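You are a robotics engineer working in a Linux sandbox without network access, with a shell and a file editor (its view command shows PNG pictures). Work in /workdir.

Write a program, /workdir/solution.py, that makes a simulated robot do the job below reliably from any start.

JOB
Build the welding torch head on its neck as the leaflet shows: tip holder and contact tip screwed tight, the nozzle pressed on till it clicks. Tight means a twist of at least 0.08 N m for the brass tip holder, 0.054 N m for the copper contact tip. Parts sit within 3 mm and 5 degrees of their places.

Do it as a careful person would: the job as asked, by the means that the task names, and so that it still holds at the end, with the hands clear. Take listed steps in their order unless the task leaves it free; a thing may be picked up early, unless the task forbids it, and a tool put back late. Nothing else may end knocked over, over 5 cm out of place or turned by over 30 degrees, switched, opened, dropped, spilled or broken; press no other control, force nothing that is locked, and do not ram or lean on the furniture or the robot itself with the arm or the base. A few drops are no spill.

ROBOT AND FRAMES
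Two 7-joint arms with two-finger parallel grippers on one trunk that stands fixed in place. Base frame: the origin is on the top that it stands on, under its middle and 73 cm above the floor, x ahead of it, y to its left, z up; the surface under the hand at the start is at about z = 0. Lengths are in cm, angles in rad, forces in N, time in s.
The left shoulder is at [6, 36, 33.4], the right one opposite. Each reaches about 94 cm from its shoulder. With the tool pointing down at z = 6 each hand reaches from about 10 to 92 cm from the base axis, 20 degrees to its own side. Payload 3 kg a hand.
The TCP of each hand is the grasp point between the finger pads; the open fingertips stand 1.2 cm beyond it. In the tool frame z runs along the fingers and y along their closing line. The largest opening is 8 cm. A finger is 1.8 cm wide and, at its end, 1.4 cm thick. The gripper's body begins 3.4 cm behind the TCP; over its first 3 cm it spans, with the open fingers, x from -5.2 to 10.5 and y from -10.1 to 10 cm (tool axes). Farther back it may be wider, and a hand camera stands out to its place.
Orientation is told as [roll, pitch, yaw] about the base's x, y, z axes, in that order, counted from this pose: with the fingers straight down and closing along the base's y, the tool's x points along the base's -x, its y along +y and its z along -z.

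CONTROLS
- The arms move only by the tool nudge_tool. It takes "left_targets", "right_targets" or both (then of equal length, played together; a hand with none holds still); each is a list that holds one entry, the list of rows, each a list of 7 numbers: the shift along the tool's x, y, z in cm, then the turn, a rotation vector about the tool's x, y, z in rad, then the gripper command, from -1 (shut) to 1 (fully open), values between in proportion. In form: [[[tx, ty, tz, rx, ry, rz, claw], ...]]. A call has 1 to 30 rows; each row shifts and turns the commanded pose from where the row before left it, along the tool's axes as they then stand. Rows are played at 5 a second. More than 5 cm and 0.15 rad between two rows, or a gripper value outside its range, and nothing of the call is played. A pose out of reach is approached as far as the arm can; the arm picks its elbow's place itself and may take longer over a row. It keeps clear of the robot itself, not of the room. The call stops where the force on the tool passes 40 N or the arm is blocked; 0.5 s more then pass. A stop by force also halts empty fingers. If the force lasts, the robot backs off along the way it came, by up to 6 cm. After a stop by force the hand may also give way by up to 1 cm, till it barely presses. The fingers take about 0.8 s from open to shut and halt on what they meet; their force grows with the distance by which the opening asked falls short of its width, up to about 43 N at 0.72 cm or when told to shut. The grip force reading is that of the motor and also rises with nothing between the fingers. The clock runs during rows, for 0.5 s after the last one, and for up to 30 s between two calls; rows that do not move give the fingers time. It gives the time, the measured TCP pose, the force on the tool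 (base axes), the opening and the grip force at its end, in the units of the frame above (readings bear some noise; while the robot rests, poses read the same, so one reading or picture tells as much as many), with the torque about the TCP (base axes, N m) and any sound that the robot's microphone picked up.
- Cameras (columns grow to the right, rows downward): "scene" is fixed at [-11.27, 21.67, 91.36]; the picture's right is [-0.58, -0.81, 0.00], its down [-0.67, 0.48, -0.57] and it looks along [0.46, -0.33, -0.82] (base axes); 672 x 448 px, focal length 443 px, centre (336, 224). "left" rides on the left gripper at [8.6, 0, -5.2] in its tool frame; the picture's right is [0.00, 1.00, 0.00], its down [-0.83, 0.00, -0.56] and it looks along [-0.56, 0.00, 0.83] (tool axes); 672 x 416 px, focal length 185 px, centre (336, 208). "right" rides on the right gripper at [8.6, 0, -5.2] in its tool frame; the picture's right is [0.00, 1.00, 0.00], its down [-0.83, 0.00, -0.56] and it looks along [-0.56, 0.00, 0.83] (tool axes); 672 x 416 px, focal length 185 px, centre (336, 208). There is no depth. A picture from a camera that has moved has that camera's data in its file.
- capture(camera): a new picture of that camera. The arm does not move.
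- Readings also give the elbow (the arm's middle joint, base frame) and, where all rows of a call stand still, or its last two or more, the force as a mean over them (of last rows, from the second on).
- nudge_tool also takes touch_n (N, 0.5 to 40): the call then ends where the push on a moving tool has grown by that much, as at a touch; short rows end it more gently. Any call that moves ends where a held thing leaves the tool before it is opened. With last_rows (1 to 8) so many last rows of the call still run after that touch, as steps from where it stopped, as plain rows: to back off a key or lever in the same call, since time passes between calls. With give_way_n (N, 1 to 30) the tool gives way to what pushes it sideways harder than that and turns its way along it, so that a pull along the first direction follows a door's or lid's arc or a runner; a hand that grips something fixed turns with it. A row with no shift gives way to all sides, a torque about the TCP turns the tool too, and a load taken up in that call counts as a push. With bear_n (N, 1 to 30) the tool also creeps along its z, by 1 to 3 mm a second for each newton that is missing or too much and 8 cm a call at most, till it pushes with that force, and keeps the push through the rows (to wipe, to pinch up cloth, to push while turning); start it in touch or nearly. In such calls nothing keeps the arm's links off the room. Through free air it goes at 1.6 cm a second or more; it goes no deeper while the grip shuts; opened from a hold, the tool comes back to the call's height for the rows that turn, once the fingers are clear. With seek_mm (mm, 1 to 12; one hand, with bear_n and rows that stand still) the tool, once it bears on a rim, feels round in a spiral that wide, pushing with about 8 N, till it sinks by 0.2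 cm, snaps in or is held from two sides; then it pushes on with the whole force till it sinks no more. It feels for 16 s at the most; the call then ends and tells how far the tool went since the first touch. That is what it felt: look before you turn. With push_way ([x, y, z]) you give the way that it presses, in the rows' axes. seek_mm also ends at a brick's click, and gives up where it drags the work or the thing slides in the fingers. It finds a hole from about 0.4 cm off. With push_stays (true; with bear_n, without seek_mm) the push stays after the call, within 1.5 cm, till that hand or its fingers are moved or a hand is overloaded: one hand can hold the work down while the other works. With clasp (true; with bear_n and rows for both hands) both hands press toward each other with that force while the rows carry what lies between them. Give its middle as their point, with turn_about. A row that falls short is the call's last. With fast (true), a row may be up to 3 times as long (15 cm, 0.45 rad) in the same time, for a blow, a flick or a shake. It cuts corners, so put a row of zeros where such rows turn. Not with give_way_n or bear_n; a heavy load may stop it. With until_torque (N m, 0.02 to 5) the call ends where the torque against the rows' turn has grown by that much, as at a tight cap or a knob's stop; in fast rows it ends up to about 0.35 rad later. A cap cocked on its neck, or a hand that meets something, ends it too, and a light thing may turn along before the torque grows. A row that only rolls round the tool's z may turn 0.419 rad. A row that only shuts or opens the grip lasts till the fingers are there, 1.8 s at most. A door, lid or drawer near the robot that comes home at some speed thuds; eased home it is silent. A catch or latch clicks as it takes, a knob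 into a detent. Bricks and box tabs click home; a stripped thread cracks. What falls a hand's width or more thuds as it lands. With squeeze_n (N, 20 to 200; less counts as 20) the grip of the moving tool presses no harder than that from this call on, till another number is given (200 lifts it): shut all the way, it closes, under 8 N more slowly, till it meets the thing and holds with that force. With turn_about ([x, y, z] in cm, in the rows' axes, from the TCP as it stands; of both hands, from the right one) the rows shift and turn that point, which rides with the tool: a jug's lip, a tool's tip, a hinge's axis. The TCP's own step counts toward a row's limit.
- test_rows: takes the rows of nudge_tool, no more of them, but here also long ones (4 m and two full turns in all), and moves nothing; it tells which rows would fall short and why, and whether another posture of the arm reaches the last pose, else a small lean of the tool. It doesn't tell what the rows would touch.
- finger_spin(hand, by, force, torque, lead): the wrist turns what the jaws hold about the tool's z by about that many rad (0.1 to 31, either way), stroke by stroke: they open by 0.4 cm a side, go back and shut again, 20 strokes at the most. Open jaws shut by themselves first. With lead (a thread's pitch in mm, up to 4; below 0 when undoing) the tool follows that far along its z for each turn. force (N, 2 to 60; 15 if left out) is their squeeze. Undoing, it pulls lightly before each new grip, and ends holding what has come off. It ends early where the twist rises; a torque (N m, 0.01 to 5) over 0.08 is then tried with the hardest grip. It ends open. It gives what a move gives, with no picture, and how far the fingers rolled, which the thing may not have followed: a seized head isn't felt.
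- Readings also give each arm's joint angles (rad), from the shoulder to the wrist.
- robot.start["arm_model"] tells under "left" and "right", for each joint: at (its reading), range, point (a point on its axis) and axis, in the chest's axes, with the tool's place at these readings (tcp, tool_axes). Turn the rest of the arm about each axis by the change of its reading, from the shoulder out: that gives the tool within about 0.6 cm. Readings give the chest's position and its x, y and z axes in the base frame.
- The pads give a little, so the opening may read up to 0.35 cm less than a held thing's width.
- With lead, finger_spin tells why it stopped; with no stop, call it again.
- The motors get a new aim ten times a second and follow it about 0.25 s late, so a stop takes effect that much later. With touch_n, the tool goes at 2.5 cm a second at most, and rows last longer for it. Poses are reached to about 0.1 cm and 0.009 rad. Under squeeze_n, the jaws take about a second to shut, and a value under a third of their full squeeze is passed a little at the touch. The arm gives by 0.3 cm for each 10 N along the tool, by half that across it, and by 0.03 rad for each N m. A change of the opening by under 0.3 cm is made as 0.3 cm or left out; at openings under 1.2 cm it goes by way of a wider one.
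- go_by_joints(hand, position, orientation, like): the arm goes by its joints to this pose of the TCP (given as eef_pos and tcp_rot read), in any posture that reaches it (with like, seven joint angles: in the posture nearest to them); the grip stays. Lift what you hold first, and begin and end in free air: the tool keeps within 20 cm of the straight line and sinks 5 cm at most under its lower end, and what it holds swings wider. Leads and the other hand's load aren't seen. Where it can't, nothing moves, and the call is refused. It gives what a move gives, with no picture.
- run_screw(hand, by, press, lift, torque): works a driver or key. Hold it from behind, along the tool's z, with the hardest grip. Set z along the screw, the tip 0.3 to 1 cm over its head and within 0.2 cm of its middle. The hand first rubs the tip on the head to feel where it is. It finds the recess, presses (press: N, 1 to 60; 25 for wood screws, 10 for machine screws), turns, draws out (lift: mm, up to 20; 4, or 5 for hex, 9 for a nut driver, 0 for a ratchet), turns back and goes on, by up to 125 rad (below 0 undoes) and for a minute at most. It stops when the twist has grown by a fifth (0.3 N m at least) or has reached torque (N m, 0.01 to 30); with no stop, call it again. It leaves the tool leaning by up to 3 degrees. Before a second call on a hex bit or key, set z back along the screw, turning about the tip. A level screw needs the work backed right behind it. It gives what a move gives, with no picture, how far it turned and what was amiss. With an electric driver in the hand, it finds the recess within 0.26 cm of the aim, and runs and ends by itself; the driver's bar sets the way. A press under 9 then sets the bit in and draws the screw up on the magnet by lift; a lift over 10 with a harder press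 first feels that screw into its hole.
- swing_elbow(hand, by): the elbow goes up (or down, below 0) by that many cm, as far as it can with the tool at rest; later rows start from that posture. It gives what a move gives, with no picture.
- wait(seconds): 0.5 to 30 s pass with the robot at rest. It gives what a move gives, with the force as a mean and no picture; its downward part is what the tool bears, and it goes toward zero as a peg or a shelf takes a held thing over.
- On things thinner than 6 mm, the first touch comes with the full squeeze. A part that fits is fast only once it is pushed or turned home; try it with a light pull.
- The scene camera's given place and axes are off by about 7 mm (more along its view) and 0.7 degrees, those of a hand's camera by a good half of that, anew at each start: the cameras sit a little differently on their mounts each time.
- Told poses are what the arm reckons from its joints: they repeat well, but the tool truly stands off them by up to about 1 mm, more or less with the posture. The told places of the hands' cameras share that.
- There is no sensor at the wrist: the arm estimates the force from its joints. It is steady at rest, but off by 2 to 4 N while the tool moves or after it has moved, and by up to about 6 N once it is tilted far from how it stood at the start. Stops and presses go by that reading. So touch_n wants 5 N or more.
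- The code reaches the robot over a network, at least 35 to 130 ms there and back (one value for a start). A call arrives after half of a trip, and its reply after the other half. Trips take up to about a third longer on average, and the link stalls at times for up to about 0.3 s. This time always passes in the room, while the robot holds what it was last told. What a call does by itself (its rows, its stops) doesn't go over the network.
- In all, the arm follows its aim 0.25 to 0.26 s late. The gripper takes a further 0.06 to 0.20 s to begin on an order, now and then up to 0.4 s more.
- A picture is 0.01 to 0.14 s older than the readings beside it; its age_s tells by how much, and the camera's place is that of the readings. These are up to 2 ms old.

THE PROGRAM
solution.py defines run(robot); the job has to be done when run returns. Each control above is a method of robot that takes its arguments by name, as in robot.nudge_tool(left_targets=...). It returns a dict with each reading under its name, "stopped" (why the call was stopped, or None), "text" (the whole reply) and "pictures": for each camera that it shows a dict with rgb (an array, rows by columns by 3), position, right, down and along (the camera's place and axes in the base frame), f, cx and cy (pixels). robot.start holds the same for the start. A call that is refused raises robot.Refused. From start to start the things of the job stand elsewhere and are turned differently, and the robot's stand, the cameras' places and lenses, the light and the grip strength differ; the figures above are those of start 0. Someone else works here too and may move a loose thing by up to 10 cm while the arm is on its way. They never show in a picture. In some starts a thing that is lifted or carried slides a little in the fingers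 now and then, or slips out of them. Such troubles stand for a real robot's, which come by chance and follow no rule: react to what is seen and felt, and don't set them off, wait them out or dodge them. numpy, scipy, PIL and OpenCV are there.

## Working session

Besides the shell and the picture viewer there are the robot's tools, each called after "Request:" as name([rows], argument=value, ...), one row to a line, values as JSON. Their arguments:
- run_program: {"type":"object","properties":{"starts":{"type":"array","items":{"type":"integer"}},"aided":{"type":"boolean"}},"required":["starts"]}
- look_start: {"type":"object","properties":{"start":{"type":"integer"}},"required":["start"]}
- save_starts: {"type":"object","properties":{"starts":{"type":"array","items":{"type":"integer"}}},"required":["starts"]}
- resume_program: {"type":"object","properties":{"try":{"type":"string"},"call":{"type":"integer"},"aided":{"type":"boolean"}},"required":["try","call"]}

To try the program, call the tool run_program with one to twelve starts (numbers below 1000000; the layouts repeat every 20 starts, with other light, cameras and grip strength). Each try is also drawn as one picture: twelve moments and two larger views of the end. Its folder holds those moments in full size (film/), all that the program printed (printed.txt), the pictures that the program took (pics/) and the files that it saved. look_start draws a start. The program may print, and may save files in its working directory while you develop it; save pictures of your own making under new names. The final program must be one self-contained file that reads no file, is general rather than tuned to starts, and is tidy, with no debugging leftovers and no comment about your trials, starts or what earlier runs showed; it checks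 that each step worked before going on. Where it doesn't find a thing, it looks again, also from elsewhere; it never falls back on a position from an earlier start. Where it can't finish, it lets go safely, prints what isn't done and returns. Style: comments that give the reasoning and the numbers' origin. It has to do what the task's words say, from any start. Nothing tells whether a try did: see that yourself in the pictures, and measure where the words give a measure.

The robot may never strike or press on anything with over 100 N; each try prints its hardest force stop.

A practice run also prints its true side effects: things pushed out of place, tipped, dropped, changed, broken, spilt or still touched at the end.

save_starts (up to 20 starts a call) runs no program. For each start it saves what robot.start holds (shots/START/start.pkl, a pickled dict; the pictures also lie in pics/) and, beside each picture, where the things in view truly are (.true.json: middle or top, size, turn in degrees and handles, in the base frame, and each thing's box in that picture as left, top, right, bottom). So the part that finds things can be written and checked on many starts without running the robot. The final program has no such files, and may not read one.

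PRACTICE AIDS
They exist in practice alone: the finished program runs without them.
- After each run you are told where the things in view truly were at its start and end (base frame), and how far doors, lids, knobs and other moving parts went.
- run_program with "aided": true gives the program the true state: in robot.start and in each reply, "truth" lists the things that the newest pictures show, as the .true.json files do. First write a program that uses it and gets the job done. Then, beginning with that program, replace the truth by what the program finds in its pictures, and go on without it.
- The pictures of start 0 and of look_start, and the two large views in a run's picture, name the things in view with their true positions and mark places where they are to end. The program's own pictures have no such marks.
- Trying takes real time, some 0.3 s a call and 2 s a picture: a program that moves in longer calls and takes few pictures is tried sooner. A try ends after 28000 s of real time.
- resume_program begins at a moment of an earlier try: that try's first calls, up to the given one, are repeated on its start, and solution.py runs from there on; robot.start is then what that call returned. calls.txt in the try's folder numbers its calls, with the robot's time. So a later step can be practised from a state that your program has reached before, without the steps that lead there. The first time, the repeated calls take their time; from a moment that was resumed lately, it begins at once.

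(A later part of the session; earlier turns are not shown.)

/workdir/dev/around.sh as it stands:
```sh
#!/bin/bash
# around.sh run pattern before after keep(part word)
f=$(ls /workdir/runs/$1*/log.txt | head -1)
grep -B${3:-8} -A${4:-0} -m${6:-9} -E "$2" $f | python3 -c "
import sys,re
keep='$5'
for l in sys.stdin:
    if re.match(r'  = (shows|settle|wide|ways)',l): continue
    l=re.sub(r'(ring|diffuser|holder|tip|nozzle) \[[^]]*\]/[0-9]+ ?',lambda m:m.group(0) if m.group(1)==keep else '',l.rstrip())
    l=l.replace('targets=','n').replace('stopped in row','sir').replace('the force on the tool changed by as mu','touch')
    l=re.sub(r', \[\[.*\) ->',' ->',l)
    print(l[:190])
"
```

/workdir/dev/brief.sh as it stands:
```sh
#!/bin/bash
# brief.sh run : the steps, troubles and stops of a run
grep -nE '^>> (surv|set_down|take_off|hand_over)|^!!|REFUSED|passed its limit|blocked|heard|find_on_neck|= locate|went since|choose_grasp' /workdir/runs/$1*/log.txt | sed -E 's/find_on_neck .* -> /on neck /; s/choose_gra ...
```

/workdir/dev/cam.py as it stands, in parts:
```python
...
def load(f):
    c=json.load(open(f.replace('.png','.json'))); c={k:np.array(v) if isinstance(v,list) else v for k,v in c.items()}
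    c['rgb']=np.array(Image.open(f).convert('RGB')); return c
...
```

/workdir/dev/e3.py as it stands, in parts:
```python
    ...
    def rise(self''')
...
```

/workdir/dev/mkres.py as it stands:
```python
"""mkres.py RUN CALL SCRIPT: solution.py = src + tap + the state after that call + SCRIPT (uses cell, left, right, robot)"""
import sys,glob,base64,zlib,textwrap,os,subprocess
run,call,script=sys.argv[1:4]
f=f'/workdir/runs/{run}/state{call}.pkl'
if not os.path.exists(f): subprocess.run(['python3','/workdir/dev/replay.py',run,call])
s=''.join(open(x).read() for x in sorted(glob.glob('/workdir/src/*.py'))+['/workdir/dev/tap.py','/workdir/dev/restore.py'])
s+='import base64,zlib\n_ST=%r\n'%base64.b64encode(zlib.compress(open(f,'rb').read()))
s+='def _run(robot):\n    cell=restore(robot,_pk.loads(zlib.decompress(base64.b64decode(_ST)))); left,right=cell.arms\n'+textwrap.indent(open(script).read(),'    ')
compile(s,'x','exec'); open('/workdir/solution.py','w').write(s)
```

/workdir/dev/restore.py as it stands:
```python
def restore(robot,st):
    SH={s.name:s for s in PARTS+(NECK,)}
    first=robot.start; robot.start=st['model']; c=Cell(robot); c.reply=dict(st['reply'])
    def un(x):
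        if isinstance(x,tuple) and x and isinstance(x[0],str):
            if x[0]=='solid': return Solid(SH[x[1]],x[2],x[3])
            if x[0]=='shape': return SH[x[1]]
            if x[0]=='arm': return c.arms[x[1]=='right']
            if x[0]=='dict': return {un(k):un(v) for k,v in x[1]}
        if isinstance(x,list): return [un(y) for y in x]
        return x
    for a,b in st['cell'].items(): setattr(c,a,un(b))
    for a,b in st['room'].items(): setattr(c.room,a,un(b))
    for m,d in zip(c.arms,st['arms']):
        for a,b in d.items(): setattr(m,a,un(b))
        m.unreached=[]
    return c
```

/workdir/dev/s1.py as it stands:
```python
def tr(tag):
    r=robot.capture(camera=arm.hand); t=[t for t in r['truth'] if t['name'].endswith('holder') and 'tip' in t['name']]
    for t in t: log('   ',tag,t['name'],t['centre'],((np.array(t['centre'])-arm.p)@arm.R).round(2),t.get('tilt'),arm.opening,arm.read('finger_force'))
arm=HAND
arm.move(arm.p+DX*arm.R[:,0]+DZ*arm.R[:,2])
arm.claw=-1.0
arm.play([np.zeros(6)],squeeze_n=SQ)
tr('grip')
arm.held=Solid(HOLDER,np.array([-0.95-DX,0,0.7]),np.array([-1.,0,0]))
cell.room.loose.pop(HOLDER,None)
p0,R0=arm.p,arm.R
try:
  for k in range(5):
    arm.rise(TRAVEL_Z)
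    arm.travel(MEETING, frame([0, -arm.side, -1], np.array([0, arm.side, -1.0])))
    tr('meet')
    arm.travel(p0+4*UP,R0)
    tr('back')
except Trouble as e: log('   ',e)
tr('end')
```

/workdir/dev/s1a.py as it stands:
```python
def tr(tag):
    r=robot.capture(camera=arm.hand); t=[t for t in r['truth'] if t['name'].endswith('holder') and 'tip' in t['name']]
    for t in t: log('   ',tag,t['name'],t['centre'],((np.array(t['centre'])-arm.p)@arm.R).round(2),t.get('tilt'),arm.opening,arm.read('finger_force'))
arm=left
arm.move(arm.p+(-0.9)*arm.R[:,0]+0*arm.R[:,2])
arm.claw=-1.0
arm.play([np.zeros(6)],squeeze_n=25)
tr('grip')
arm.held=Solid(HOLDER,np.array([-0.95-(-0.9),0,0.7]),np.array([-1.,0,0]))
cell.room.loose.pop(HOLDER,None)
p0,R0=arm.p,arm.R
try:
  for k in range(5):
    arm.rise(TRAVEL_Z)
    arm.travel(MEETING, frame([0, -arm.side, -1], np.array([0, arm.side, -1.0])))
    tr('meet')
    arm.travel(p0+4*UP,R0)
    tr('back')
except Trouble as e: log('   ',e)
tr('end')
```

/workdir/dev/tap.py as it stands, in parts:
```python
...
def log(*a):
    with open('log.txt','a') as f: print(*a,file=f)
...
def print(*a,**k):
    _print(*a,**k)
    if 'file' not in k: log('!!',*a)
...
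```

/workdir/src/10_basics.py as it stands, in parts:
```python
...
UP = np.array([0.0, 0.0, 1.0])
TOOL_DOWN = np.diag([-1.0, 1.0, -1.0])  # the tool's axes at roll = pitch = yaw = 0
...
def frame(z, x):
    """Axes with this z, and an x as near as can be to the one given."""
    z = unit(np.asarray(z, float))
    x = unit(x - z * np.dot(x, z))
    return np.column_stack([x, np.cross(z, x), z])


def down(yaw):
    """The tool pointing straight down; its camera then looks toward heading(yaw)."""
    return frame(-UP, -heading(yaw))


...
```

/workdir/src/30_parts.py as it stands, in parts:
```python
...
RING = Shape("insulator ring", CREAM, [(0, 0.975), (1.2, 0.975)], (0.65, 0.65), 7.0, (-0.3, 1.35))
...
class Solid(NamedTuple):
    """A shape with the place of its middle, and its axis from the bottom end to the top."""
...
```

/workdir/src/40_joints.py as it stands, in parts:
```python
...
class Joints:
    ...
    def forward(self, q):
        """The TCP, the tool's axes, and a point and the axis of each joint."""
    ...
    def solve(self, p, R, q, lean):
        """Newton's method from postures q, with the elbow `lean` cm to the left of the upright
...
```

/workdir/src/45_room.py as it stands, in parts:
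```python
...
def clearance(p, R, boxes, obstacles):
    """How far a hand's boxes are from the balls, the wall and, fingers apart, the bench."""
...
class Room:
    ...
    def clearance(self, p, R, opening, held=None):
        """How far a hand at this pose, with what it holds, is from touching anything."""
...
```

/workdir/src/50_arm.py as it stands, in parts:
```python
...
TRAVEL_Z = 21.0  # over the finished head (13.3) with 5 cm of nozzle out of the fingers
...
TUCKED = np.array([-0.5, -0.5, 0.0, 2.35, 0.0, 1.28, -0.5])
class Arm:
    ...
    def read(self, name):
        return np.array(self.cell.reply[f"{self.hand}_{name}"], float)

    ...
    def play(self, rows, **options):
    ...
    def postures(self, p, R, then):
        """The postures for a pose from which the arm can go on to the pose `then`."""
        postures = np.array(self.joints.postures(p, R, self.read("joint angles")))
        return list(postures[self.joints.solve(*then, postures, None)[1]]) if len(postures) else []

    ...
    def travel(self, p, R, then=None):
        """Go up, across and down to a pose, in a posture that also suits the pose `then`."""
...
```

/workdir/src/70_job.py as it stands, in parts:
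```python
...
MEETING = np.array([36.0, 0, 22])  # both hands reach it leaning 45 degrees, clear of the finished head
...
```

```bash
cd /workdir && grep -E '^#(20[5-9]) ' runs/032_start21/log.txt | cut -c1-140; grep -c REFUSED <(sed -n '1,/^#207 /p' runs/032_start21/log.txt); sed 's/SQ/25/;s/HAND/right/;s/DX/(0.1)/g;s/DZ/0/' dev/s1.py > dev/s1a.py; python3 dev/mkres.py 032_start21 207 dev/s1a.py
```

```text
#205 nudge r t 419.4 [26.61, 13.17, 1.34] [-0.004, 0.0, 1.557] op 2.96 F [0.4, -1.0, -1.1] targets=12 touch_n=7.0 
#206 capture right ring [32.0, -3.0, 7.6]/0 diffuser [25.4, 4.5, 1.1]/0 holder [26.7, 14.0, 0.7]/90 tip [16.5, 19.8, 0.5]/90 nozzle [32.3, -
#207 nudge r t 421.0 [26.61, 13.17, 1.34] [-0.003, 0.0, 1.566] op 2.96 F [0.4, -1.0, -1.7] targets=4 
#208 nudge r t 422.1 [26.61, 13.17, 1.33] [-0.003, 0.0, 1.566] op 1.3 F [0.4, -1.0, -1.8] targets=1 squeeze=40 
#209 nudge r t 424.7 [26.57, 13.18, 21.05] [-0.003, 0.0, 1.566] op 1.3 F [-1.1, -1.4, -1.6] targets=10 
0
saved 207 call no. 207
```

Request:
resume_program(try="032_start21", call=207, aided=true)

```text
start 21: the program ran to its end; ended at 487 s after 39 calls; force stops 0; side effects: torch holder is still touched; picture: runs/038_start21/film.png
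truly, at the start (base frame, cm): insulator ring middle [15.1, 6.8, 0.6], turned -6.0 degrees; gas diffuser middle [25.4, 4.5, 1.1], turned -72.0 degrees; brass tip holder middle [37.4, -1.3, 0.7], turned 62.0 degrees; copper contact tip middle [16.5, 19.8, 0.5], turned 110.0 degrees; gas nozzle middle [32.3, -17.7, 1.2], turned -12.0 degrees; torch head leaflet middle [54.0, -2.3, 13.3], turned -90.0 degrees; power board leaflet middle [57.4, -55.0, 13.3], turned -90.0 degrees; striped capacitor middle [37.0, -31.5, 3.5], turned -90.0 degrees; board relay middle [37.5, -37.9, 2.1], turned 0.0 degrees
truly, at the end (base frame, cm): gas diffuser middle [25.4, 4.5, 1.1], turned -72.0 degrees; brass tip holder middle [26.7, 14.0, 4.7], turned -180.0 degrees; copper contact tip middle [16.5, 19.8, 0.5], turned 110.0 degrees; contact tip rack middle [21.0, -9.5, 0.6], turned -90.0 degrees; torch head leaflet middle [54.0, -2.3, 13.3], turned -90.0 degrees
```

```bash
cd /workdir && grep -E '^    |left the' runs/038_start21/log.txt | cut -c1-190
```

```text
    grip brass tip holder [26.7, 14.0, 0.7] [-0.91 -0.06  0.64] 90 1.33 26.3
    meet brass tip holder [36.0, 1.1, 22.2] [-0.91 -0.    0.63] 45 1.33 26.4
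    back brass tip holder [26.7, 14.0, 4.7] [-0.89 -0.08  0.68] 90 1.33 25.8
    meet brass tip holder [36.0, 1.1, 22.3] [-0.96 -0.    0.58] 45 1.33 25.7
    back brass tip holder [26.7, 14.0, 4.7] [-0.92 -0.06  0.67] 90 1.33 26.4
    meet brass tip holder [36.0, 1.1, 22.2] [-0.93 -0.02  0.62] 45 1.33 25.7
    back brass tip holder [26.7, 14.1, 4.7] [-0.96 -0.07  0.65] 90 1.33 25.6
    meet brass tip holder [36.0, 1.1, 22.2] [-0.91  0.    0.64] 45 1.33 26.2
    back brass tip holder [26.7, 14.0, 4.7] [-0.94 -0.04  0.61] 90 1.33 26.5
    meet brass tip holder [36.0, 1.1, 22.2] [-0.94 -0.02  0.63] 45 1.33 25.9
    back brass tip holder [26.7, 14.0, 4.7] [-0.96 -0.09  0.66] 90 1.33 25.6
    end brass tip holder [26.7, 14.0, 4.7] [-0.96 -0.09  0.66] 90 1.33 25.6
```

```bash
cd /workdir && grep -E '^#(8[5-9]) ' runs/032_start0/log.txt | cut -c1-140; cat > dev/s2.py <<'EOF'
def tr(tag):
    r=robot.capture(camera=arm.hand); t=[t for t in r['truth'] if t['name'].endswith('ring')]
    for t in t: log('   ',tag,t['name'],t['centre'],((np.array(t['centre'])-arm.p)@arm.R).round(2),t.get('tilt'),arm.opening,arm.read('finger_force'))
arm=left
arm.claw=-1.0
arm.play([np.zeros(6)],squeeze_n=25)
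tr('grip')
arm.held=Solid(RING,np.array([0,0,0.8]),np.array([0.,0,-1]))
cell.room.loose.pop(RING,None)
p0,R0=arm.p,arm.R
try:
  for k in range(6):
    arm.rise(TRAVEL_Z)
    arm.travel(MEETING, frame([0, -arm.side, -1], np.array([0, arm.side, -1.0])))
    tr('meet')
    arm.travel(p0+4*UP,R0)
    tr('back')
except Trouble as e: log('   ',e)
tr('end')
EOF
python3 dev/mkres.py 032_start0 87 dev/s2.py
```

```text
#85 nudge l t 181.6 [27.77, 2.93, 1.42] [0.0, -0.002, 0.0] op 3.4 F [0.5, -0.9, -0.4] targets=13 touch_n=7.0 
#86 capture left ring [27.8, 2.9, 0.6]/0 diffuser [12.9, -3.3, 1.1]/0 holder [34.9, -13.9, 0.7]/90 tip [39.4, -22.5, 0.5]/90 nozzle [28.4, -
#87 nudge l t 183.3 [27.77, 2.93, 1.42] [0.0, -0.002, 0.0] op 3.4 F [0.2, -0.8, -0.5] targets=4 
#88 nudge l t 184.9 [27.77, 2.92, 1.42] [0.0, -0.002, 0.0] op 1.88 F [0.3, -0.6, -0.3] targets=1 squeeze=25 
#89 nudge l t 187.5 [27.75, 2.93, 21.04] [0.0, -0.002, 0.0] op 1.88 F [-0.6, -0.2, -1.4] targets=10 
saved 87 call no. 87
```

Request:
resume_program(try="032_start0", call=87, aided=true)

```text
start 0: the program ran to its end; ended at 217 s after 16 calls; force stops 0; side effects: none; picture: runs/039_start0/film.png
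truly, at the start (base frame, cm): insulator ring middle [27.8, 2.9, 0.6], turned -118.0 degrees; gas diffuser middle [12.9, -3.3, 1.1], turned -131.0 degrees; brass tip holder middle [34.9, -13.9, 0.7], turned 74.0 degrees; copper contact tip middle [39.4, -22.5, 0.5], turned 16.0 degrees; gas nozzle middle [28.4, -23.5, 1.2], turned 87.0 degrees; torch head leaflet middle [55.4, -0.9, 13.3], turned -89.0 degrees; power board leaflet middle [62.4, -60.0, 13.3], turned -90.0 degrees; board relay middle [42.5, -42.9, 2.1], turned 0.0 degrees; striped capacitor middle [42.0, -36.5, 3.5], turned -90.0 degrees; board relay middle [35.5, -42.9, 2.1], turned 0.0 degrees; striped capacitor middle [35.0, -36.5, 3.5], turned 0.0 degrees; pink parts pad middle [35.0, -39.5, 0.6], turned -90.0 degrees; ring choke middle [28.0, -42.9, 2.6], turned 0.0 degrees; striped capacitor middle [28.0, -36.5, 3.5], turned 180.0 degrees
truly, at the end (base frame, cm): insulator ring middle [28.0, 2.7, 0.6], turned -105.0 degrees; gas diffuser middle [12.9, -3.3, 1.1], turned -131.0 degrees; brass tip holder middle [34.9, -13.9, 0.7], turned 74.0 degrees; copper contact tip middle [39.4, -22.5, 0.5], turned 16.0 degrees; gas nozzle middle [28.4, -23.5, 1.2], turned 87.0 degrees; contact tip rack middle [26.0, -14.5, 0.6], turned -90.0 degrees; torch head leaflet middle [55.4, -0.9, 13.3], turned -89.0 degrees; power board leaflet middle [62.4, -60.0, 13.3], turned -90.0 degrees; striped capacitor middle [28.0, -36.5, 3.5], turned 180.0 degrees; striped capacitor middle [35.0, -36.5, 3.5], turned 0.0 degrees; board relay middle [42.5, -42.9, 2.1], turned 0.0 degrees; striped capacitor middle [42.0, -36.5, 3.5], turned -90.0 degrees; board relay middle [35.5, -42.9, 2.1], turned 0.0 degrees
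```

```bash
cd /workdir && grep -E '^    |left the' runs/039_start0/log.txt | cut -c1-190
```

```text
    grip insulator ring [27.8, 2.9, 0.6] [-0.05  0.    0.82] 0 1.88 23.9
    meet insulator ring [36.0, -0.6, 21.5] [-0.07  0.04  0.78] 45 1.88 24.2
    back insulator ring [27.7, 2.9, 4.6] [-0.    0.01  0.78] 0 1.85 23.2
    meet insulator ring [36.0, -0.6, 21.4] [ 0.   -0.02  0.86] 45 1.85 22.3
#15 nudge l t 217.0 [27.71, 2.94, 14.79] [0.003, -0.003, 0.0] op 0.0 F [-0.3, 1.1, 0.3] targets=9 stopped in row 3 (left hand): the held thing left the tool; the comman heard: thud
    the insulator ring slipped out of the fingers
    end insulator ring [28.0, 2.7, 0.6] [-0.25 -0.28 14.19] 0 0.0 11.0
```

```bash
cd /workdir && dev/brief.sh 032_start9 130 | sed -n '1,22p'; dev/around.sh 032_start9 'did not get where' 10 4 holder 2
```

```text
8:>> survey ()
51:  = locate ring[37.8 -5.6  0.6] holder[ 35.5 -15.8   0.6] diffuser[ 30.2 -15.4   1.1] tip[ 27.5 -11.1   0.9] nozzle[22.5 -0.   
91:  = ring [37.85 -5.61  0.58] left, fit [-0.  0. -0.]
122:  = on neck ring@[32.03 -8.02  7.59]/[ 0. -0.  1.] 0.2s
144:  = holder [ 35.59 -15.85   0.65] left, shift [-0. 20. -0.]
163:!! Attempt 1: the tip holder slipped out of the fingers.
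169:>> survey ()
190:  = locate holder[ 33.  -19.9   0.7] diffuser[ 30.2 -15.4   1.2] tip[ 27.5 -11.1   0.9] nozzle[22.5 -0.1  1.2] 18s
213:  = holder [ 33.09 -19.93   0.66] left, shift [-0.  0. 90.]
232:>> set_down (, left)
242:!! Attempt 2: the left hand did not get where it was sent.
247:!! Attempt 3: the left hand did not get where it was sent.
252:!! Attempt 4: the left hand did not get where it was sent.
257:!! Attempt 5: the left hand did not get where it was sent.
262:!! Attempt 6: the left hand did not get where it was sent.
267:!! Attempt 7: the left hand did not get where it was sent.
272:!! Attempt 8: the left hand did not get where it was sent.
276:!! Attempt 1: the left hand did not get where it was sent.
280:!! Attempt 2: the left hand did not get where it was sent.
284:!! Attempt 3: the left hand did not get where it was sent.
288:!! Attempt 4: the left hand did not get where it was sent.
292:!! Attempt 5: the left hand did not get where it was sent.
>> set_down (, left)
#177 go_by l t 369.1 [28.0, 9.96, 21.02] [-0.002, -0.002, 1.573] op 2.58 F [0.2, 0.5, 0.2]
#178 nudge l t 371.6 [28.01, 9.97, 4.0] [-0.002, -0.002, 1.571] op 2.58 F [-0.3, 1.2, 0.6] n9
#179 nudge l t 374.4 [27.99, 9.98, 1.46] [-0.002, -0.002, 1.571] op 2.58 F [-1.3, 0.4, 0.3] n11 touch_n=7.0
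#180 nudge l t 375.4 [27.99, 9.98, 1.46] [-0.002, -0.002, 1.571] op 4.18 F [-1.2, 0.2, 0.6] n1
#181 nudge l t 377.0 [27.95, 9.99, 6.17] [-0.002, -0.002, 1.573] op 4.18 F [-0.3, 0.4, 0.4] n5
>> inspect (, tip holder)
#182 nudge l t 379.4 [27.93, 10.04, 21.02] [-0.002, -0.002, 1.571] op 4.18 F [-0.4, 0.5, 1.8] n8
#183 nudge l t 381.6 [27.99, 10.0, 34.95] [-0.002, -0.002, 1.573] op 4.18 F [-0.2, -0.1, 0.3] n8
#184 nudge l t 383.3 [32.05, 23.74, 37.17] [-0.004, 0.002, 1.092] op 4.18 F [1.5, -2.2, 1.2] n19
!! Attempt 2: the left hand did not get where it was sent.
>> recover ()
>> fit (, tip holder)
>> inspect (, tip holder)
#185 nudge l t 384.2 [32.04, 23.71, 37.16] [0.0, -0.005, 1.094] op 4.18 F [1.3, -1.0, 0.9] n15
!! Attempt 3: the left hand did not get where it was sent.
>> recover ()
>> fit (, tip holder)
>> inspect (, tip holder)
#186 nudge l t 385.1 [32.0, 23.84, 37.25] [0.0, -0.005, 1.094] op 4.18 F [0.8, -1.2, 1.0] n15
```

```bash
cd /workdir && sed -n '222,232p;272,280p' runs/032_start9/log.txt | cut -c1-200; python3 - <<'EOF'
import pickle,numpy as np
s,rec=pickle.load(open('/workdir/runs/032_start9/rec.pkl','rb'))
for i in (177,181,183,184,185,193):
    n,k,r=rec[i-1]; print(i,r['left_joint angles'],r['left_elbow'],r['right_joint angles'])
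print(rec[183][2]['text'][:900]); print(np.sum(rec[183][1]['left_targets'][0],0))
print(s['arm_model']['left']['range'])
EOF
```

```text
#171 nudge l t 356.4 [33.08, -19.9, 4.35] [-0.003, -0.002, 1.58] op 3.56 F [0.4, -0.2, 1.8] targets=4 
#172 nudge l t 359.6 [33.06, -19.95, 1.39] [-0.003, -0.002, 1.58] op 3.56 F [0.2, 1.8, 0.6] targets=13 touch_n=7.0 
#173 capture left ring [32.0, -8.0, 7.6]/0 diffuser [30.3, -15.3, 1.1]/0 holder [33.1, -19.9, 0.7]/90 tip [27.7, -11.1, 0.9]/114 nozzle [22.6, 0.0, 1.2]/90
  = shows (v173, holder@[ 33.08 -19.91   0.65]/[1.   0.01 0.  ]) -> True 0.0s
  = wide_bore_votes (holder@[ 33.08 -19.89   0.64]/[ 1.    0.01 -0.  ], (v155, v160, v165, v170, v173)) -> 0.000 0.0s
  = settle (holder@[ 33.08 -19.91   0.65]/[1.   0.01 0.  ], (v155, v160, v165, v170, v173)) -> holder@[ 33.08 -19.89   0.64]/[ 1.    0.01 -0.  ] 0.2s
#174 nudge l t 361.4 [33.07, -19.95, 1.39] [-0.003, -0.002, 1.58] op 3.56 F [0.5, 1.7, 0.8] targets=4 
#175 nudge l t 362.4 [33.06, -19.95, 1.38] [-0.003, -0.002, 1.58] op 2.58 F [0.5, 1.7, 0.6] targets=1 squeeze=40 
  = grip holder@[ 33.08 -19.89   0.64]/[ 1.    0.01 -0.  ] held holder@[-0.05 -0.    0.75]/[ 0. -1.  0.]
#176 nudge l t 365.0 [33.05, -19.9, 21.08] [-0.003, -0.002, 1.58] op 2.58 F [-0.9, 1.2, 0.0] targets=10 
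>> set_down (, left)
!! Attempt 8: the left hand did not get where it was sent.
>> recover ()
>> park ()
#191 nudge l t 389.7 [31.95, 23.98, 37.51] [0.009, -0.012, 1.089] op 4.18 F [-0.3, 0.6, -1.4] targets=15 
!! Attempt 1: the left hand did not get where it was sent.
>> recover ()
>> park ()
#192 nudge l t 390.6 [32.01, 24.06, 37.52] [0.009, -0.012, 1.089] op 4.18 F [-0.2, 0.5, -1.1] targets=15 
!! Attempt 2: the left hand did not get where it was sent.
177 [-1.433, 0.667, 2.204, 2.829, -0.703, 0.883, -3.33] [14.69, 50.6, 61.29] [-1.656, 0.075, 1.196, 1.901, -0.072, 1.278, -0.517]
181 [-0.44, 0.346, 1.051, 2.796, -1.073, 0.342, -3.079] [22.21, 35.72, 61.82] [-1.656, 0.075, 1.196, 1.901, -0.072, 1.278, -0.517]
183 [-1.328, 0.974, 2.37, 2.606, -0.627, 1.391, -3.269] [17.1, 56.69, 56.1] [-1.656, 0.075, 1.196, 1.901, -0.072, 1.278, -0.517]
184 [-1.155, 1.73, 2.363, 2.587, -0.935, 2.096, -3.648] [24.3, 63.09, 34.2] [-1.656, 0.073, 1.194, 1.901, -0.072, 1.278, -0.518]
185 [-1.154, 1.723, 2.361, 2.585, -0.934, 2.1, -3.646] [24.31, 62.99, 34.39] [-1.656, 0.073, 1.194, 1.901, -0.072, 1.278, -0.517]
193 [-1.14, 1.716, 2.374, 2.567, -0.922, 2.126, -3.649] [24.57, 62.79, 34.7] [-1.655, 0.073, 1.194, 1.901, -0.072, 1.278, -0.517]
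t: 383.3
left_eef_pos: [32.05, 23.74, 37.17]
left_tcp_rot: [-0.004, 0.002, 1.092]
left_wrist_force: [1.5, -2.2, 1.2]
left_ft_torque: [0.31, -0.02, -0.03]
left_opening: 4.18
left_finger_force: 0.0
left_joint angles: [-1.155, 1.73, 2.363, 2.587, -0.935, 2.096, -3.648]
left_elbow: [24.3, 63.09, 34.2]
left hand out of reach, approached as far as the arm can: row 5 (row 5: joint 2, 7 at its end (1 is at the shoulder); short by 0.5 cm and 0.017 rad)
right_eef_pos: [54.91, -62.16, 37.78]
right_tcp_rot: [0.033, 0.054, 0.08]
right_wrist_force: [-1.5, -0.9, 0.8]
right_ft_torque: [0.19, 0.0, 0.08]
right_opening: 8.0
right_finger_force: 0.0
right_joint angles: [-1.656, 0.073, 1.194, 1.901, -0.072, 1.278, -0.518]
right_elbow: [13.21, -41.99, 64.7]
left joints allow a turn about the tool's z of: [0.0, -6.283]
chest position: [0.02, -0.01, 33.4]
chest axes: [[1.0, 0.0, 0.0], [0.0, 1.0, 0.0], [0.0, 0.0,
[-3.84047345e+01  1.84793512e+01 -6.60367108e+00  3.62440996e-03
 -1.22642584e-02  1.57065361e+00  8.55000000e-01]
[[-2.86234, 2.86234], [-1.72788, 1.72788], [-2.86234, 2.86234], [0.10472, 3.03687], [-2.86234, 2.86234], [-0.57596, 3.12414], [-3.64774, 2.07694]]
```

```bash
cd /workdir && cat dev/restore.py dev/replay.py | head -60; python3 dev/replay.py 032_start9 183 2>&1 | tail -3
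```

```text
def restore(robot,st):
    SH={s.name:s for s in PARTS+(NECK,)}
    first=robot.start; robot.start=st['model']; c=Cell(robot); c.reply=dict(st['reply'])
    def un(x):
        if isinstance(x,tuple) and x and isinstance(x[0],str):
            if x[0]=='solid': return Solid(SH[x[1]],x[2],x[3])
            if x[0]=='shape': return SH[x[1]]
            if x[0]=='arm': return c.arms[x[1]=='right']
            if x[0]=='dict': return {un(k):un(v) for k,v in x[1]}
        if isinstance(x,list): return [un(y) for y in x]
        return x
    for a,b in st['cell'].items(): setattr(c,a,un(b))
    for a,b in st['room'].items(): setattr(c.room,a,un(b))
    for m,d in zip(c.arms,st['arms']):
        for a,b in d.items(): setattr(m,a,un(b))
        m.unreached=[]
    return c
"""replay.py RUN CALL [CALL..]: replays a tapped run offline and saves the cell's state after these calls (tap numbering)"""
import pickle,sys,os,cv2,numpy as np,copy
run=sys.argv[1]; stops=sorted(map(int,sys.argv[2:]))
start,rec=pickle.load(open(f'/workdir/runs/{run}/rec.pkl','rb'))
os.makedirs('/tmp/rp',exist_ok=True); os.chdir('/tmp/rp')
src=open(f'/workdir/runs/{run}/solution.py').read().split('# ---- development only')[0]
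ns={'__name__':'sol','print':lambda *a,**k:None}; exec(src,ns)
cells=[]; init=ns['Cell'].__init__
def _i(s,r): init(s,r); cells.append(s)
ns['Cell'].__init__=_i
def plain(x):
    if isinstance(x,ns['Solid']): return ('solid',x.shape.name,x.at,x.axis)
    if isinstance(x,ns['Shape']): return ('shape',x.name)
    if isinstance(x,ns['Arm']): return ('arm',x.hand)
    if isinstance(x,dict): return ('dict',[(plain(k),plain(v)) for k,v in x.items()])
    if isinstance(x,list): return [plain(y) for y in x]
    return x
class Refused(Exception): pass
class Fake:
    def __init__(s): s.start=start; s.Refused=Refused; s.i=0
    def __getattr__(s,n):
        def f(**k):
            if s.i in stops:
                c=cells[0]
                st=dict(model={a:b for a,b in start.items() if a not in('pictures','truth')},reply={a:b for a,b in c.reply.items() if a not in('pictures','truth')},
                        cell={a:plain(b) for a,b in vars(c).items() if a not in('robot','reply','room','arms')},
                        room={a:plain(b) for a,b in vars(c.room).items()},arms=[{a:plain(b) for a,b in vars(m).items() if a not in('cell','joints')} for m in c.arms])
                pickle.dump(st,open(f'/workdir/runs/{run}/state{s.i}.pkl','wb')); print('saved',s.i,'call no.',s.i-sum(isinstance(r[2],tuple) for r in rec[:s.i]))
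                if s.i==stops[-1]: os._exit(0)
            name,kk,r=rec[s.i]; s.i+=1; assert name==n,(s.i,name,n)
            if isinstance(r,tuple): raise Refused(r[1])
            r=dict(r); r['pictures']={a:dict(b,rgb=cv2.imdecode(b['rgb'],1)) for a,b in r['pictures'].items()}
            return r
        return f
ns['run'](Fake())
saved 183 call no. 183
```

```bash
cd /workdir && cat > dev/st.py <<'EOF'
"""offline: state(run,call) -> cell built from the present src"""
import glob,pickle,numpy as np
np.set_printoptions(precision=2,suppress=True,linewidth=200)
for _f_ in sorted(glob.glob('/workdir/src/*.py'))+['/workdir/dev/restore.py']: exec(compile(open(_f_).read(),_f_,'exec'),globals())
class _R:
    start=None
    class Refused(Exception): pass
def state(run,call): return restore(_R(),pickle.load(open(f'/workdir/runs/{run}/state{call}.pkl','rb')))
EOF
python3 - <<'EOF'
exec(open('/workdir/dev/st.py').read())
c=state('032_start9',183); a=c.arms[0]
now=a.read('joint angles')
way=a.joints.forward(now+np.linspace(0,1,17)[:,None]*(TUCKED-now))
for p,R,pts in zip(way[0],way[1],way[2]): print(p,R[:,2],round(c.room.clearance(p,R,a.opening),1),pts[3])
for q in a.joints.postures(np.array([28,10,21.]),down(np.pi/2),TUCKED): print(q)
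EOF
```

```text
[27.96 10.02 34.97] [ 0.  0. -1.] 15.0 [17.09 56.76 56.06]
[28.7  10.48 30.56] [-0.12  0.09 -0.99] 16.5 [18.46 54.39 57.36]
[29.44 11.64 26.44] [-0.24  0.18 -0.96] 17.8 [19.49 52.02 58.48]
[30.28 13.45 22.78] [-0.33  0.24 -0.91] 15.4 [20.17 49.68 59.47]
[31.27 15.86 19.68] [-0.41  0.29 -0.86] 11.3 [20.51 47.42 60.35]
[32.44 18.77 17.27] [-0.48  0.32 -0.82] 8.3 [20.5  45.27 61.17]
[33.81 22.06 15.64] [-0.54  0.33 -0.78] 5.9 [20.16 43.24 61.94]
[35.34 25.64 14.86] [-0.57  0.32 -0.75] 4.8 [19.47 41.34 62.68]
[36.99 29.37 14.97] [-0.59  0.3  -0.75] 2.6 [18.45 39.59 63.4 ]
[38.67 33.15 15.99] [-0.59  0.27 -0.76] 1.1 [17.09 37.99 64.07]
[40.27 36.87 17.89] [-0.57  0.24 -0.78] 1.4 [15.39 36.55 64.69]
[41.67 40.45 20.62] [-0.53  0.2  -0.82] 2.4 [13.36 35.28 65.22]
[42.74 43.84 24.07] [-0.47  0.16 -0.87] 3.2 [11.02 34.2  65.63]
[43.34 47.   28.1 ] [-0.38  0.12 -0.92] 4.5 [ 8.38 33.33 65.87]
[43.38 49.94 32.55] [-0.27  0.08 -0.96] 7.7 [ 5.48 32.69 65.9 ]
[42.74 52.7  37.2 ] [-0.14  0.04 -0.99] 12.8 [ 2.36 32.31 65.65]
[41.4  55.32 41.84] [ 0.01  0.01 -1.  ] 19.3 [-0.92 32.2  65.09]
[-1.51  0.61  2.29  2.84 -0.62  0.84 -3.39]
```

```bash
cd /workdir && python3 - <<'EOF'
exec(open('/workdir/dev/st.py').read())
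c=state('032_start9',183); a=c.arms[0]; J=a.joints
print(J.points,J.axes,J.rest)
for z in (1.4,10,21,35):
  for lean in (0,-7,7,14):
    seeds=np.array([[-0.87,q2,0,2.7,0,0.7,-2.4] for q2 in (-0.3,0.3)])
    q,ok=J.solve(np.array([28,10,z]),down(np.pi/2),seeds,np.full(2,float(lean))); print(z,lean,q[0],q[1],ok)
EOF
```

```text
[[ 6.02 35.99 33.4 ]
 [ 6.02 35.99 33.4 ]
 [ 1.55 38.03 64.62]
 [ 8.33 33.5  65.89]
 [40.56 12.37 58.27]
 [40.56 12.37 58.27]
 [47.94  7.59 47.57]] [[ 0.    0.   -1.  ]
 [ 0.42  0.91  0.  ]
 [ 0.14 -0.06 -0.99]
 [ 0.55  0.83  0.02]
 [-0.77  0.5   0.4 ]
 [ 0.54  0.84  0.  ]
 [ 0.   -0.    1.  ]] [ 0.43 -0.16  0.16  2.13  0.03  1.16  0.57]
1.4 0 [-2.28 -0.27  2.78  2.92  0.05 -0.02  2.  ] [ 0.85  0.55  0.05  2.28  2.78 -0.32 -0.6 ] [False False]
1.4 -7 [-1.79 -0.36  2.78  2.75  1.1   0.09  1.61] [-1.79 -0.36  2.78  2.75  1.1   0.09  1.61] [False False]
1.4 7 [ 0.35  0.62  0.71  2.45  2.01 -0.44  0.48] [ 0.35  0.62  0.71  2.45  2.01 -0.44  0.48] [ True  True]
1.4 14 [ 0.06  0.81  0.99  2.5   1.73 -0.5   0.68] [ 0.06  0.81  0.99  2.5   1.73 -0.5   0.68] [False False]
10 0 [ 0.86 -0.05  0.01  2.91  0.01  0.28  2.  ] [ 0.85  0.32  0.03  2.31  2.78 -0.5  -0.67] [False False]
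10 -7 [-0.42 -0.19  1.45  2.88  0.59  0.34  2.  ] [-0.42 -0.19  1.45  2.88  0.59  0.34  2.  ] [False False]
10 7 [ 0.15  0.43  0.88  2.4   2.49 -0.5  -0.01] [ 0.15  0.43  0.88  2.4   2.49 -0.5  -0.01] [False False]
10 14 [-0.14  0.66  1.25  2.47  2.11 -0.5   0.35] [-0.14  0.66  1.25  2.47  2.11 -0.5   0.35] [False False]
21 0 [ 0.87 -0.44  0.    2.87  0.    0.71  2.  ] [ 0.76  0.08  0.13  2.26  2.78 -0.5  -0.75] [False False]
21 -7 [ 0.44 -0.49  0.49  2.86  0.33  0.74  2.  ] [ 0.44 -0.49  0.49  2.86  0.33  0.74  2.  ] [False False]
21 7 [ 1.3  -0.49 -0.49  2.86 -0.33  0.74  2.  ] [ 2.73 -0.28 -1.71  2.32  2.77 -0.5  -0.3 ] [False False]
21 14 [-0.54  0.55  1.75  2.37  2.28 -0.5   0.25] [ 2.59 -0.56 -1.38  2.39  2.22 -0.5   0.31] [False False]
35 0 [-2.28 -1.65 -0.02  2.52  0.35  3.04 -0.26] [ 0.87 -0.68  0.    2.65  0.    1.17  2.  ] [False False]
35 -7 [-2.07 -1.65  0.04  2.57  0.68  3.04  0.15] [ 0.54 -0.71  0.29  2.65  0.2   1.19  2.  ] [False False]
35 7 [-2.11 -1.65  1.31  2.96  2.78  3.04  2.  ] [ 1.2  -0.71 -0.29  2.65 -0.2   1.19  2.  ] [False False]
35 14 [-2.28 -1.65  1.35  2.96  2.78  3.04  2.  ] [ 1.51 -0.8  -0.55  2.63 -0.4   1.25  2.  ] [False False]
```

```bash
cd /workdir && cat > dev/s3.py <<'EOF'
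(p,),(R,),_,_=left.joints.forward(TUCKED[None])
try:
    left.call("go_by_joints",(p,R),hand='left',position=p.tolist(),like=TUCKED.tolist(),orientation=Rotation.from_matrix(R @ TOOL_DOWN).as_euler("xyz").tolist())
    log('    ',cell.reply['text'][:1500])
except robot.Refused as e: log('    ',e)
EOF
python3 dev/mkres.py 032_start9 183 dev/s3.py
python3 - <<'EOF'
import pickle,glob,numpy as np
np.set_printoptions(precision=2,suppress=True)
for f in sorted(glob.glob('/workdir/runs/0[23][1278]_*/rec.pkl')):
    s,rec=pickle.load(open(f,'rb'))
    for h in('left','right'):
        q=np.array([r[h+'_joint angles'] for n,k,r in rec if isinstance(r,dict) and h+'_joint angles' in r]); q=q[np.abs(q[:,0]+1.7)+np.abs(q[:,2]-1.25)>0.5]
        if len(q): print(f.split('/')[-2],h[0],q.min(0),q.max(0))
EOF
```

```text
022_start20 l [ 0.49 -0.53  0.14  2.23  0.01  0.92  0.6 ] [ 0.69 -0.02  0.53  2.66  0.49  1.34  1.21]
022_start20 r [-0.2  -0.57 -0.03  2.23 -0.01  0.92 -0.21] [ 0.68 -0.02  0.53  2.66  0.49  1.34  1.21]
022_start25 l [ 0.49 -0.53  0.15  2.23  0.02  0.93  0.6 ] [ 0.68 -0.02  0.53  2.66  0.5   1.34  1.21]
022_start25 r [ 0.5  -0.53  0.05  1.6  -0.01  0.92  0.59] [0.72 0.26 0.52 2.66 0.49 1.34 1.21]
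027_start10 l [-0.5  -0.61 -0.01  2.   -0.04  0.28 -3.15] [1.13 0.29 0.37 2.76 1.53 1.54 1.36]
027_start10 r [-0.5  -0.5  -0.22  1.56 -0.54  0.06 -3.35] [1.28 0.85 0.63 2.77 1.57 1.54 1.62]
028_start10 l [-2.13 -0.8  -0.21  1.79 -0.72  0.11 -3.3 ] [1.13 0.8  2.56 2.95 1.52 1.59 1.92]
028_start10 r [-0.5  -1.18 -1.32  1.78 -0.95  0.07 -3.07] [1.6  0.73 0.93 2.85 1.65 1.75 1.72]
028_start3 l [-2.12 -1.02 -0.22  1.79 -0.88  0.22 -3.23] [1.3  0.82 2.33 2.97 1.55 1.59 2.02]
028_start3 r [-1.32 -1.04 -0.22  1.39 -0.15  0.18 -3.37] [1.42 0.85 2.29 2.85 1.55 1.61 2.07]
031_start12 l [-0.5  -0.85 -0.45  1.83 -0.83 -0.01 -3.57] [1.35 0.69 1.15 3.   1.55 1.54 2.06]
031_start12 r [-0.5  -0.79 -0.22  1.83 -0.62  0.21 -3.4 ] [1.28 0.67 0.82 2.85 1.56 1.55 1.69]
031_start3 l [-0.5  -0.8  -0.22  1.79 -0.26  0.26 -3.23] [1.27 0.54 0.68 2.85 1.53 1.59 2.  ]
031_start3 r [-0.5  -0.79 -0.96  1.53 -0.58  0.37 -3.5 ] [1.75 0.95 0.61 2.84 1.56 1.59 1.83]
032_start0 l [-0.88 -0.79 -1.14  1.79 -1.2   0.08 -3.51] [2.12 0.91 1.91 2.85 0.9  1.59 1.93]
032_start0 r [-0.5  -0.8  -2.17  1.79 -0.49  0.44 -3.53] [2.86 0.88 0.27 2.85 0.73 1.67 1.43]
032_start21 l [-0.82 -0.8  -0.22  1.93 -0.91  0.44 -3.57] [1.1  0.85 1.79 2.85 1.57 1.54 2.  ]
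032_start21 r [-1.03 -0.79 -0.22  1.99 -1.04  0.16 -3.47] [1.4  0.81 2.25 2.84 1.56 1.54 1.7 ]
032_start3 l [-0.51 -0.79 -0.22  1.78 -0.18  0.3  -3.38] [1.27 0.54 0.28 2.85 0.52 1.6  1.58]
032_start3 r [-0.82 -1.72 -0.81  1.54 -1.09  0.56 -3.64] [2.06 1.13 2.09 2.85 0.53 2.21 1.59]
032_start9 l [-1.43 -0.79 -0.22  1.7  -1.44  0.32 -3.65] [1.16 1.73 2.38 2.85 0.5  2.15 1.78]
032_start9 r [-0.5  -0.8  -0.21  2.   -0.14  0.41 -0.89] [0.96 0.11 0.28 2.85 0.51 1.54 1.52]
037_start0 l [-0.05 -0.14 -0.17  2.   -1.01  0.48 -3.52] [ 1.    0.89  1.19  2.64  1.55  0.96 -2.14]
038_start21 r [ 0.95 -0.14 -0.18  2.24 -0.06  0.34 -2.13] [ 1.2   0.57  0.1   2.64  1.55  0.76 -0.35]
```

Request:
resume_program(try="032_start9", call=183, aided=true)

```text
start 9: the program ran to its end; ended at 387 s after 1 calls; force stops 0; side effects: none; picture: runs/040_start9/film.png
truly, at the start (base frame, cm): insulator ring middle [37.8, -5.6, 0.6], turned -157.0 degrees; gas diffuser middle [30.3, -15.3, 1.1], turned 36.0 degrees; brass tip holder middle [35.6, -15.8, 0.7], turned 11.0 degrees; copper contact tip middle [27.7, -11.1, 0.9], turned 177.0 degrees; gas nozzle middle [22.6, 0.0, 1.2], turned -77.0 degrees; power board leaflet middle [57.4, -60.0, 13.3], turned -90.0 degrees; board relay middle [37.5, -42.9, 2.1], turned 0.0 degrees; striped capacitor middle [37.0, -36.5, 3.5], turned -90.0 degrees; board relay middle [30.5, -42.9, 2.1], turned 0.0 degrees; torch head leaflet middle [54.3, -5.9, 13.3], turned -93.0 degrees; striped capacitor middle [30.0, -36.5, 3.5], turned 0.0 degrees; pink parts pad middle [30.0, -39.5, 0.6], turned -90.0 degrees; ring choke middle [23.0, -42.9, 2.6], turned 0.0 degrees; striped capacitor middle [23.0, -36.5, 3.5], turned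 -180.0 degrees
truly, at the end (base frame, cm): insulator ring middle [32.0, -8.0, 7.6], turned 175.0 degrees; gas diffuser middle [30.3, -15.3, 1.1], turned 36.0 degrees; brass tip holder middle [28.0, 10.0, 0.7], turned -90.0 degrees; copper contact tip middle [27.7, -11.1, 0.9], turned 177.0 degrees; gas nozzle middle [22.6, 0.0, 1.2], turned -77.0 degrees; power board leaflet middle [57.4, -60.0, 13.3], turned -90.0 degrees; board relay middle [37.5, -42.9, 2.1], turned 0.0 degrees
```

```bash
cd /workdir && cat runs/040_start9/log.txt | cut -c1-250
```

```text
#1 go_by l t 386.8 [41.43, 55.35, 41.82] [0.007, -0.012, 0.0] op 4.18 F [0.6, 1.0, -0.6] 
     t: 386.8
left_eef_pos: [41.43, 55.35, 41.82]
left_tcp_rot: [0.007, -0.012, 0.0]
left_wrist_force: [0.6, 1.0, -0.6]
left_ft_torque: [-0.1, 0.03, 0.04]
left_opening: 4.18
left_finger_force: 0.0
left_joint angles: [-0.504, -0.501, 0.003, 2.351, 0.002, 1.278, -0.501]
left_elbow: [-0.91, 32.19, 65.1]
right_eef_pos: [54.95, -62.1, 37.8]
right_tcp_rot: [0.033, 0.054, 0.08]
right_wrist_force: [-2.4, -0.7, 0.2]
right_ft_torque: [0.13, -0.13, -0.01]
right_opening: 8.0
right_finger_force: 0.0
right_joint angles: [-1.656, 0.075, 1.194, 1.901, -0.072, 1.278, -0.517]
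right_elbow: [13.2, -42.01, 64.72]
chest position: [0.02, -0.01, 33.4]
chest axes: [[1.0, 0.0001, 0.0], [-0.0001, 1.0, 0.0], [0.0, 0.0, 1.0]]
```

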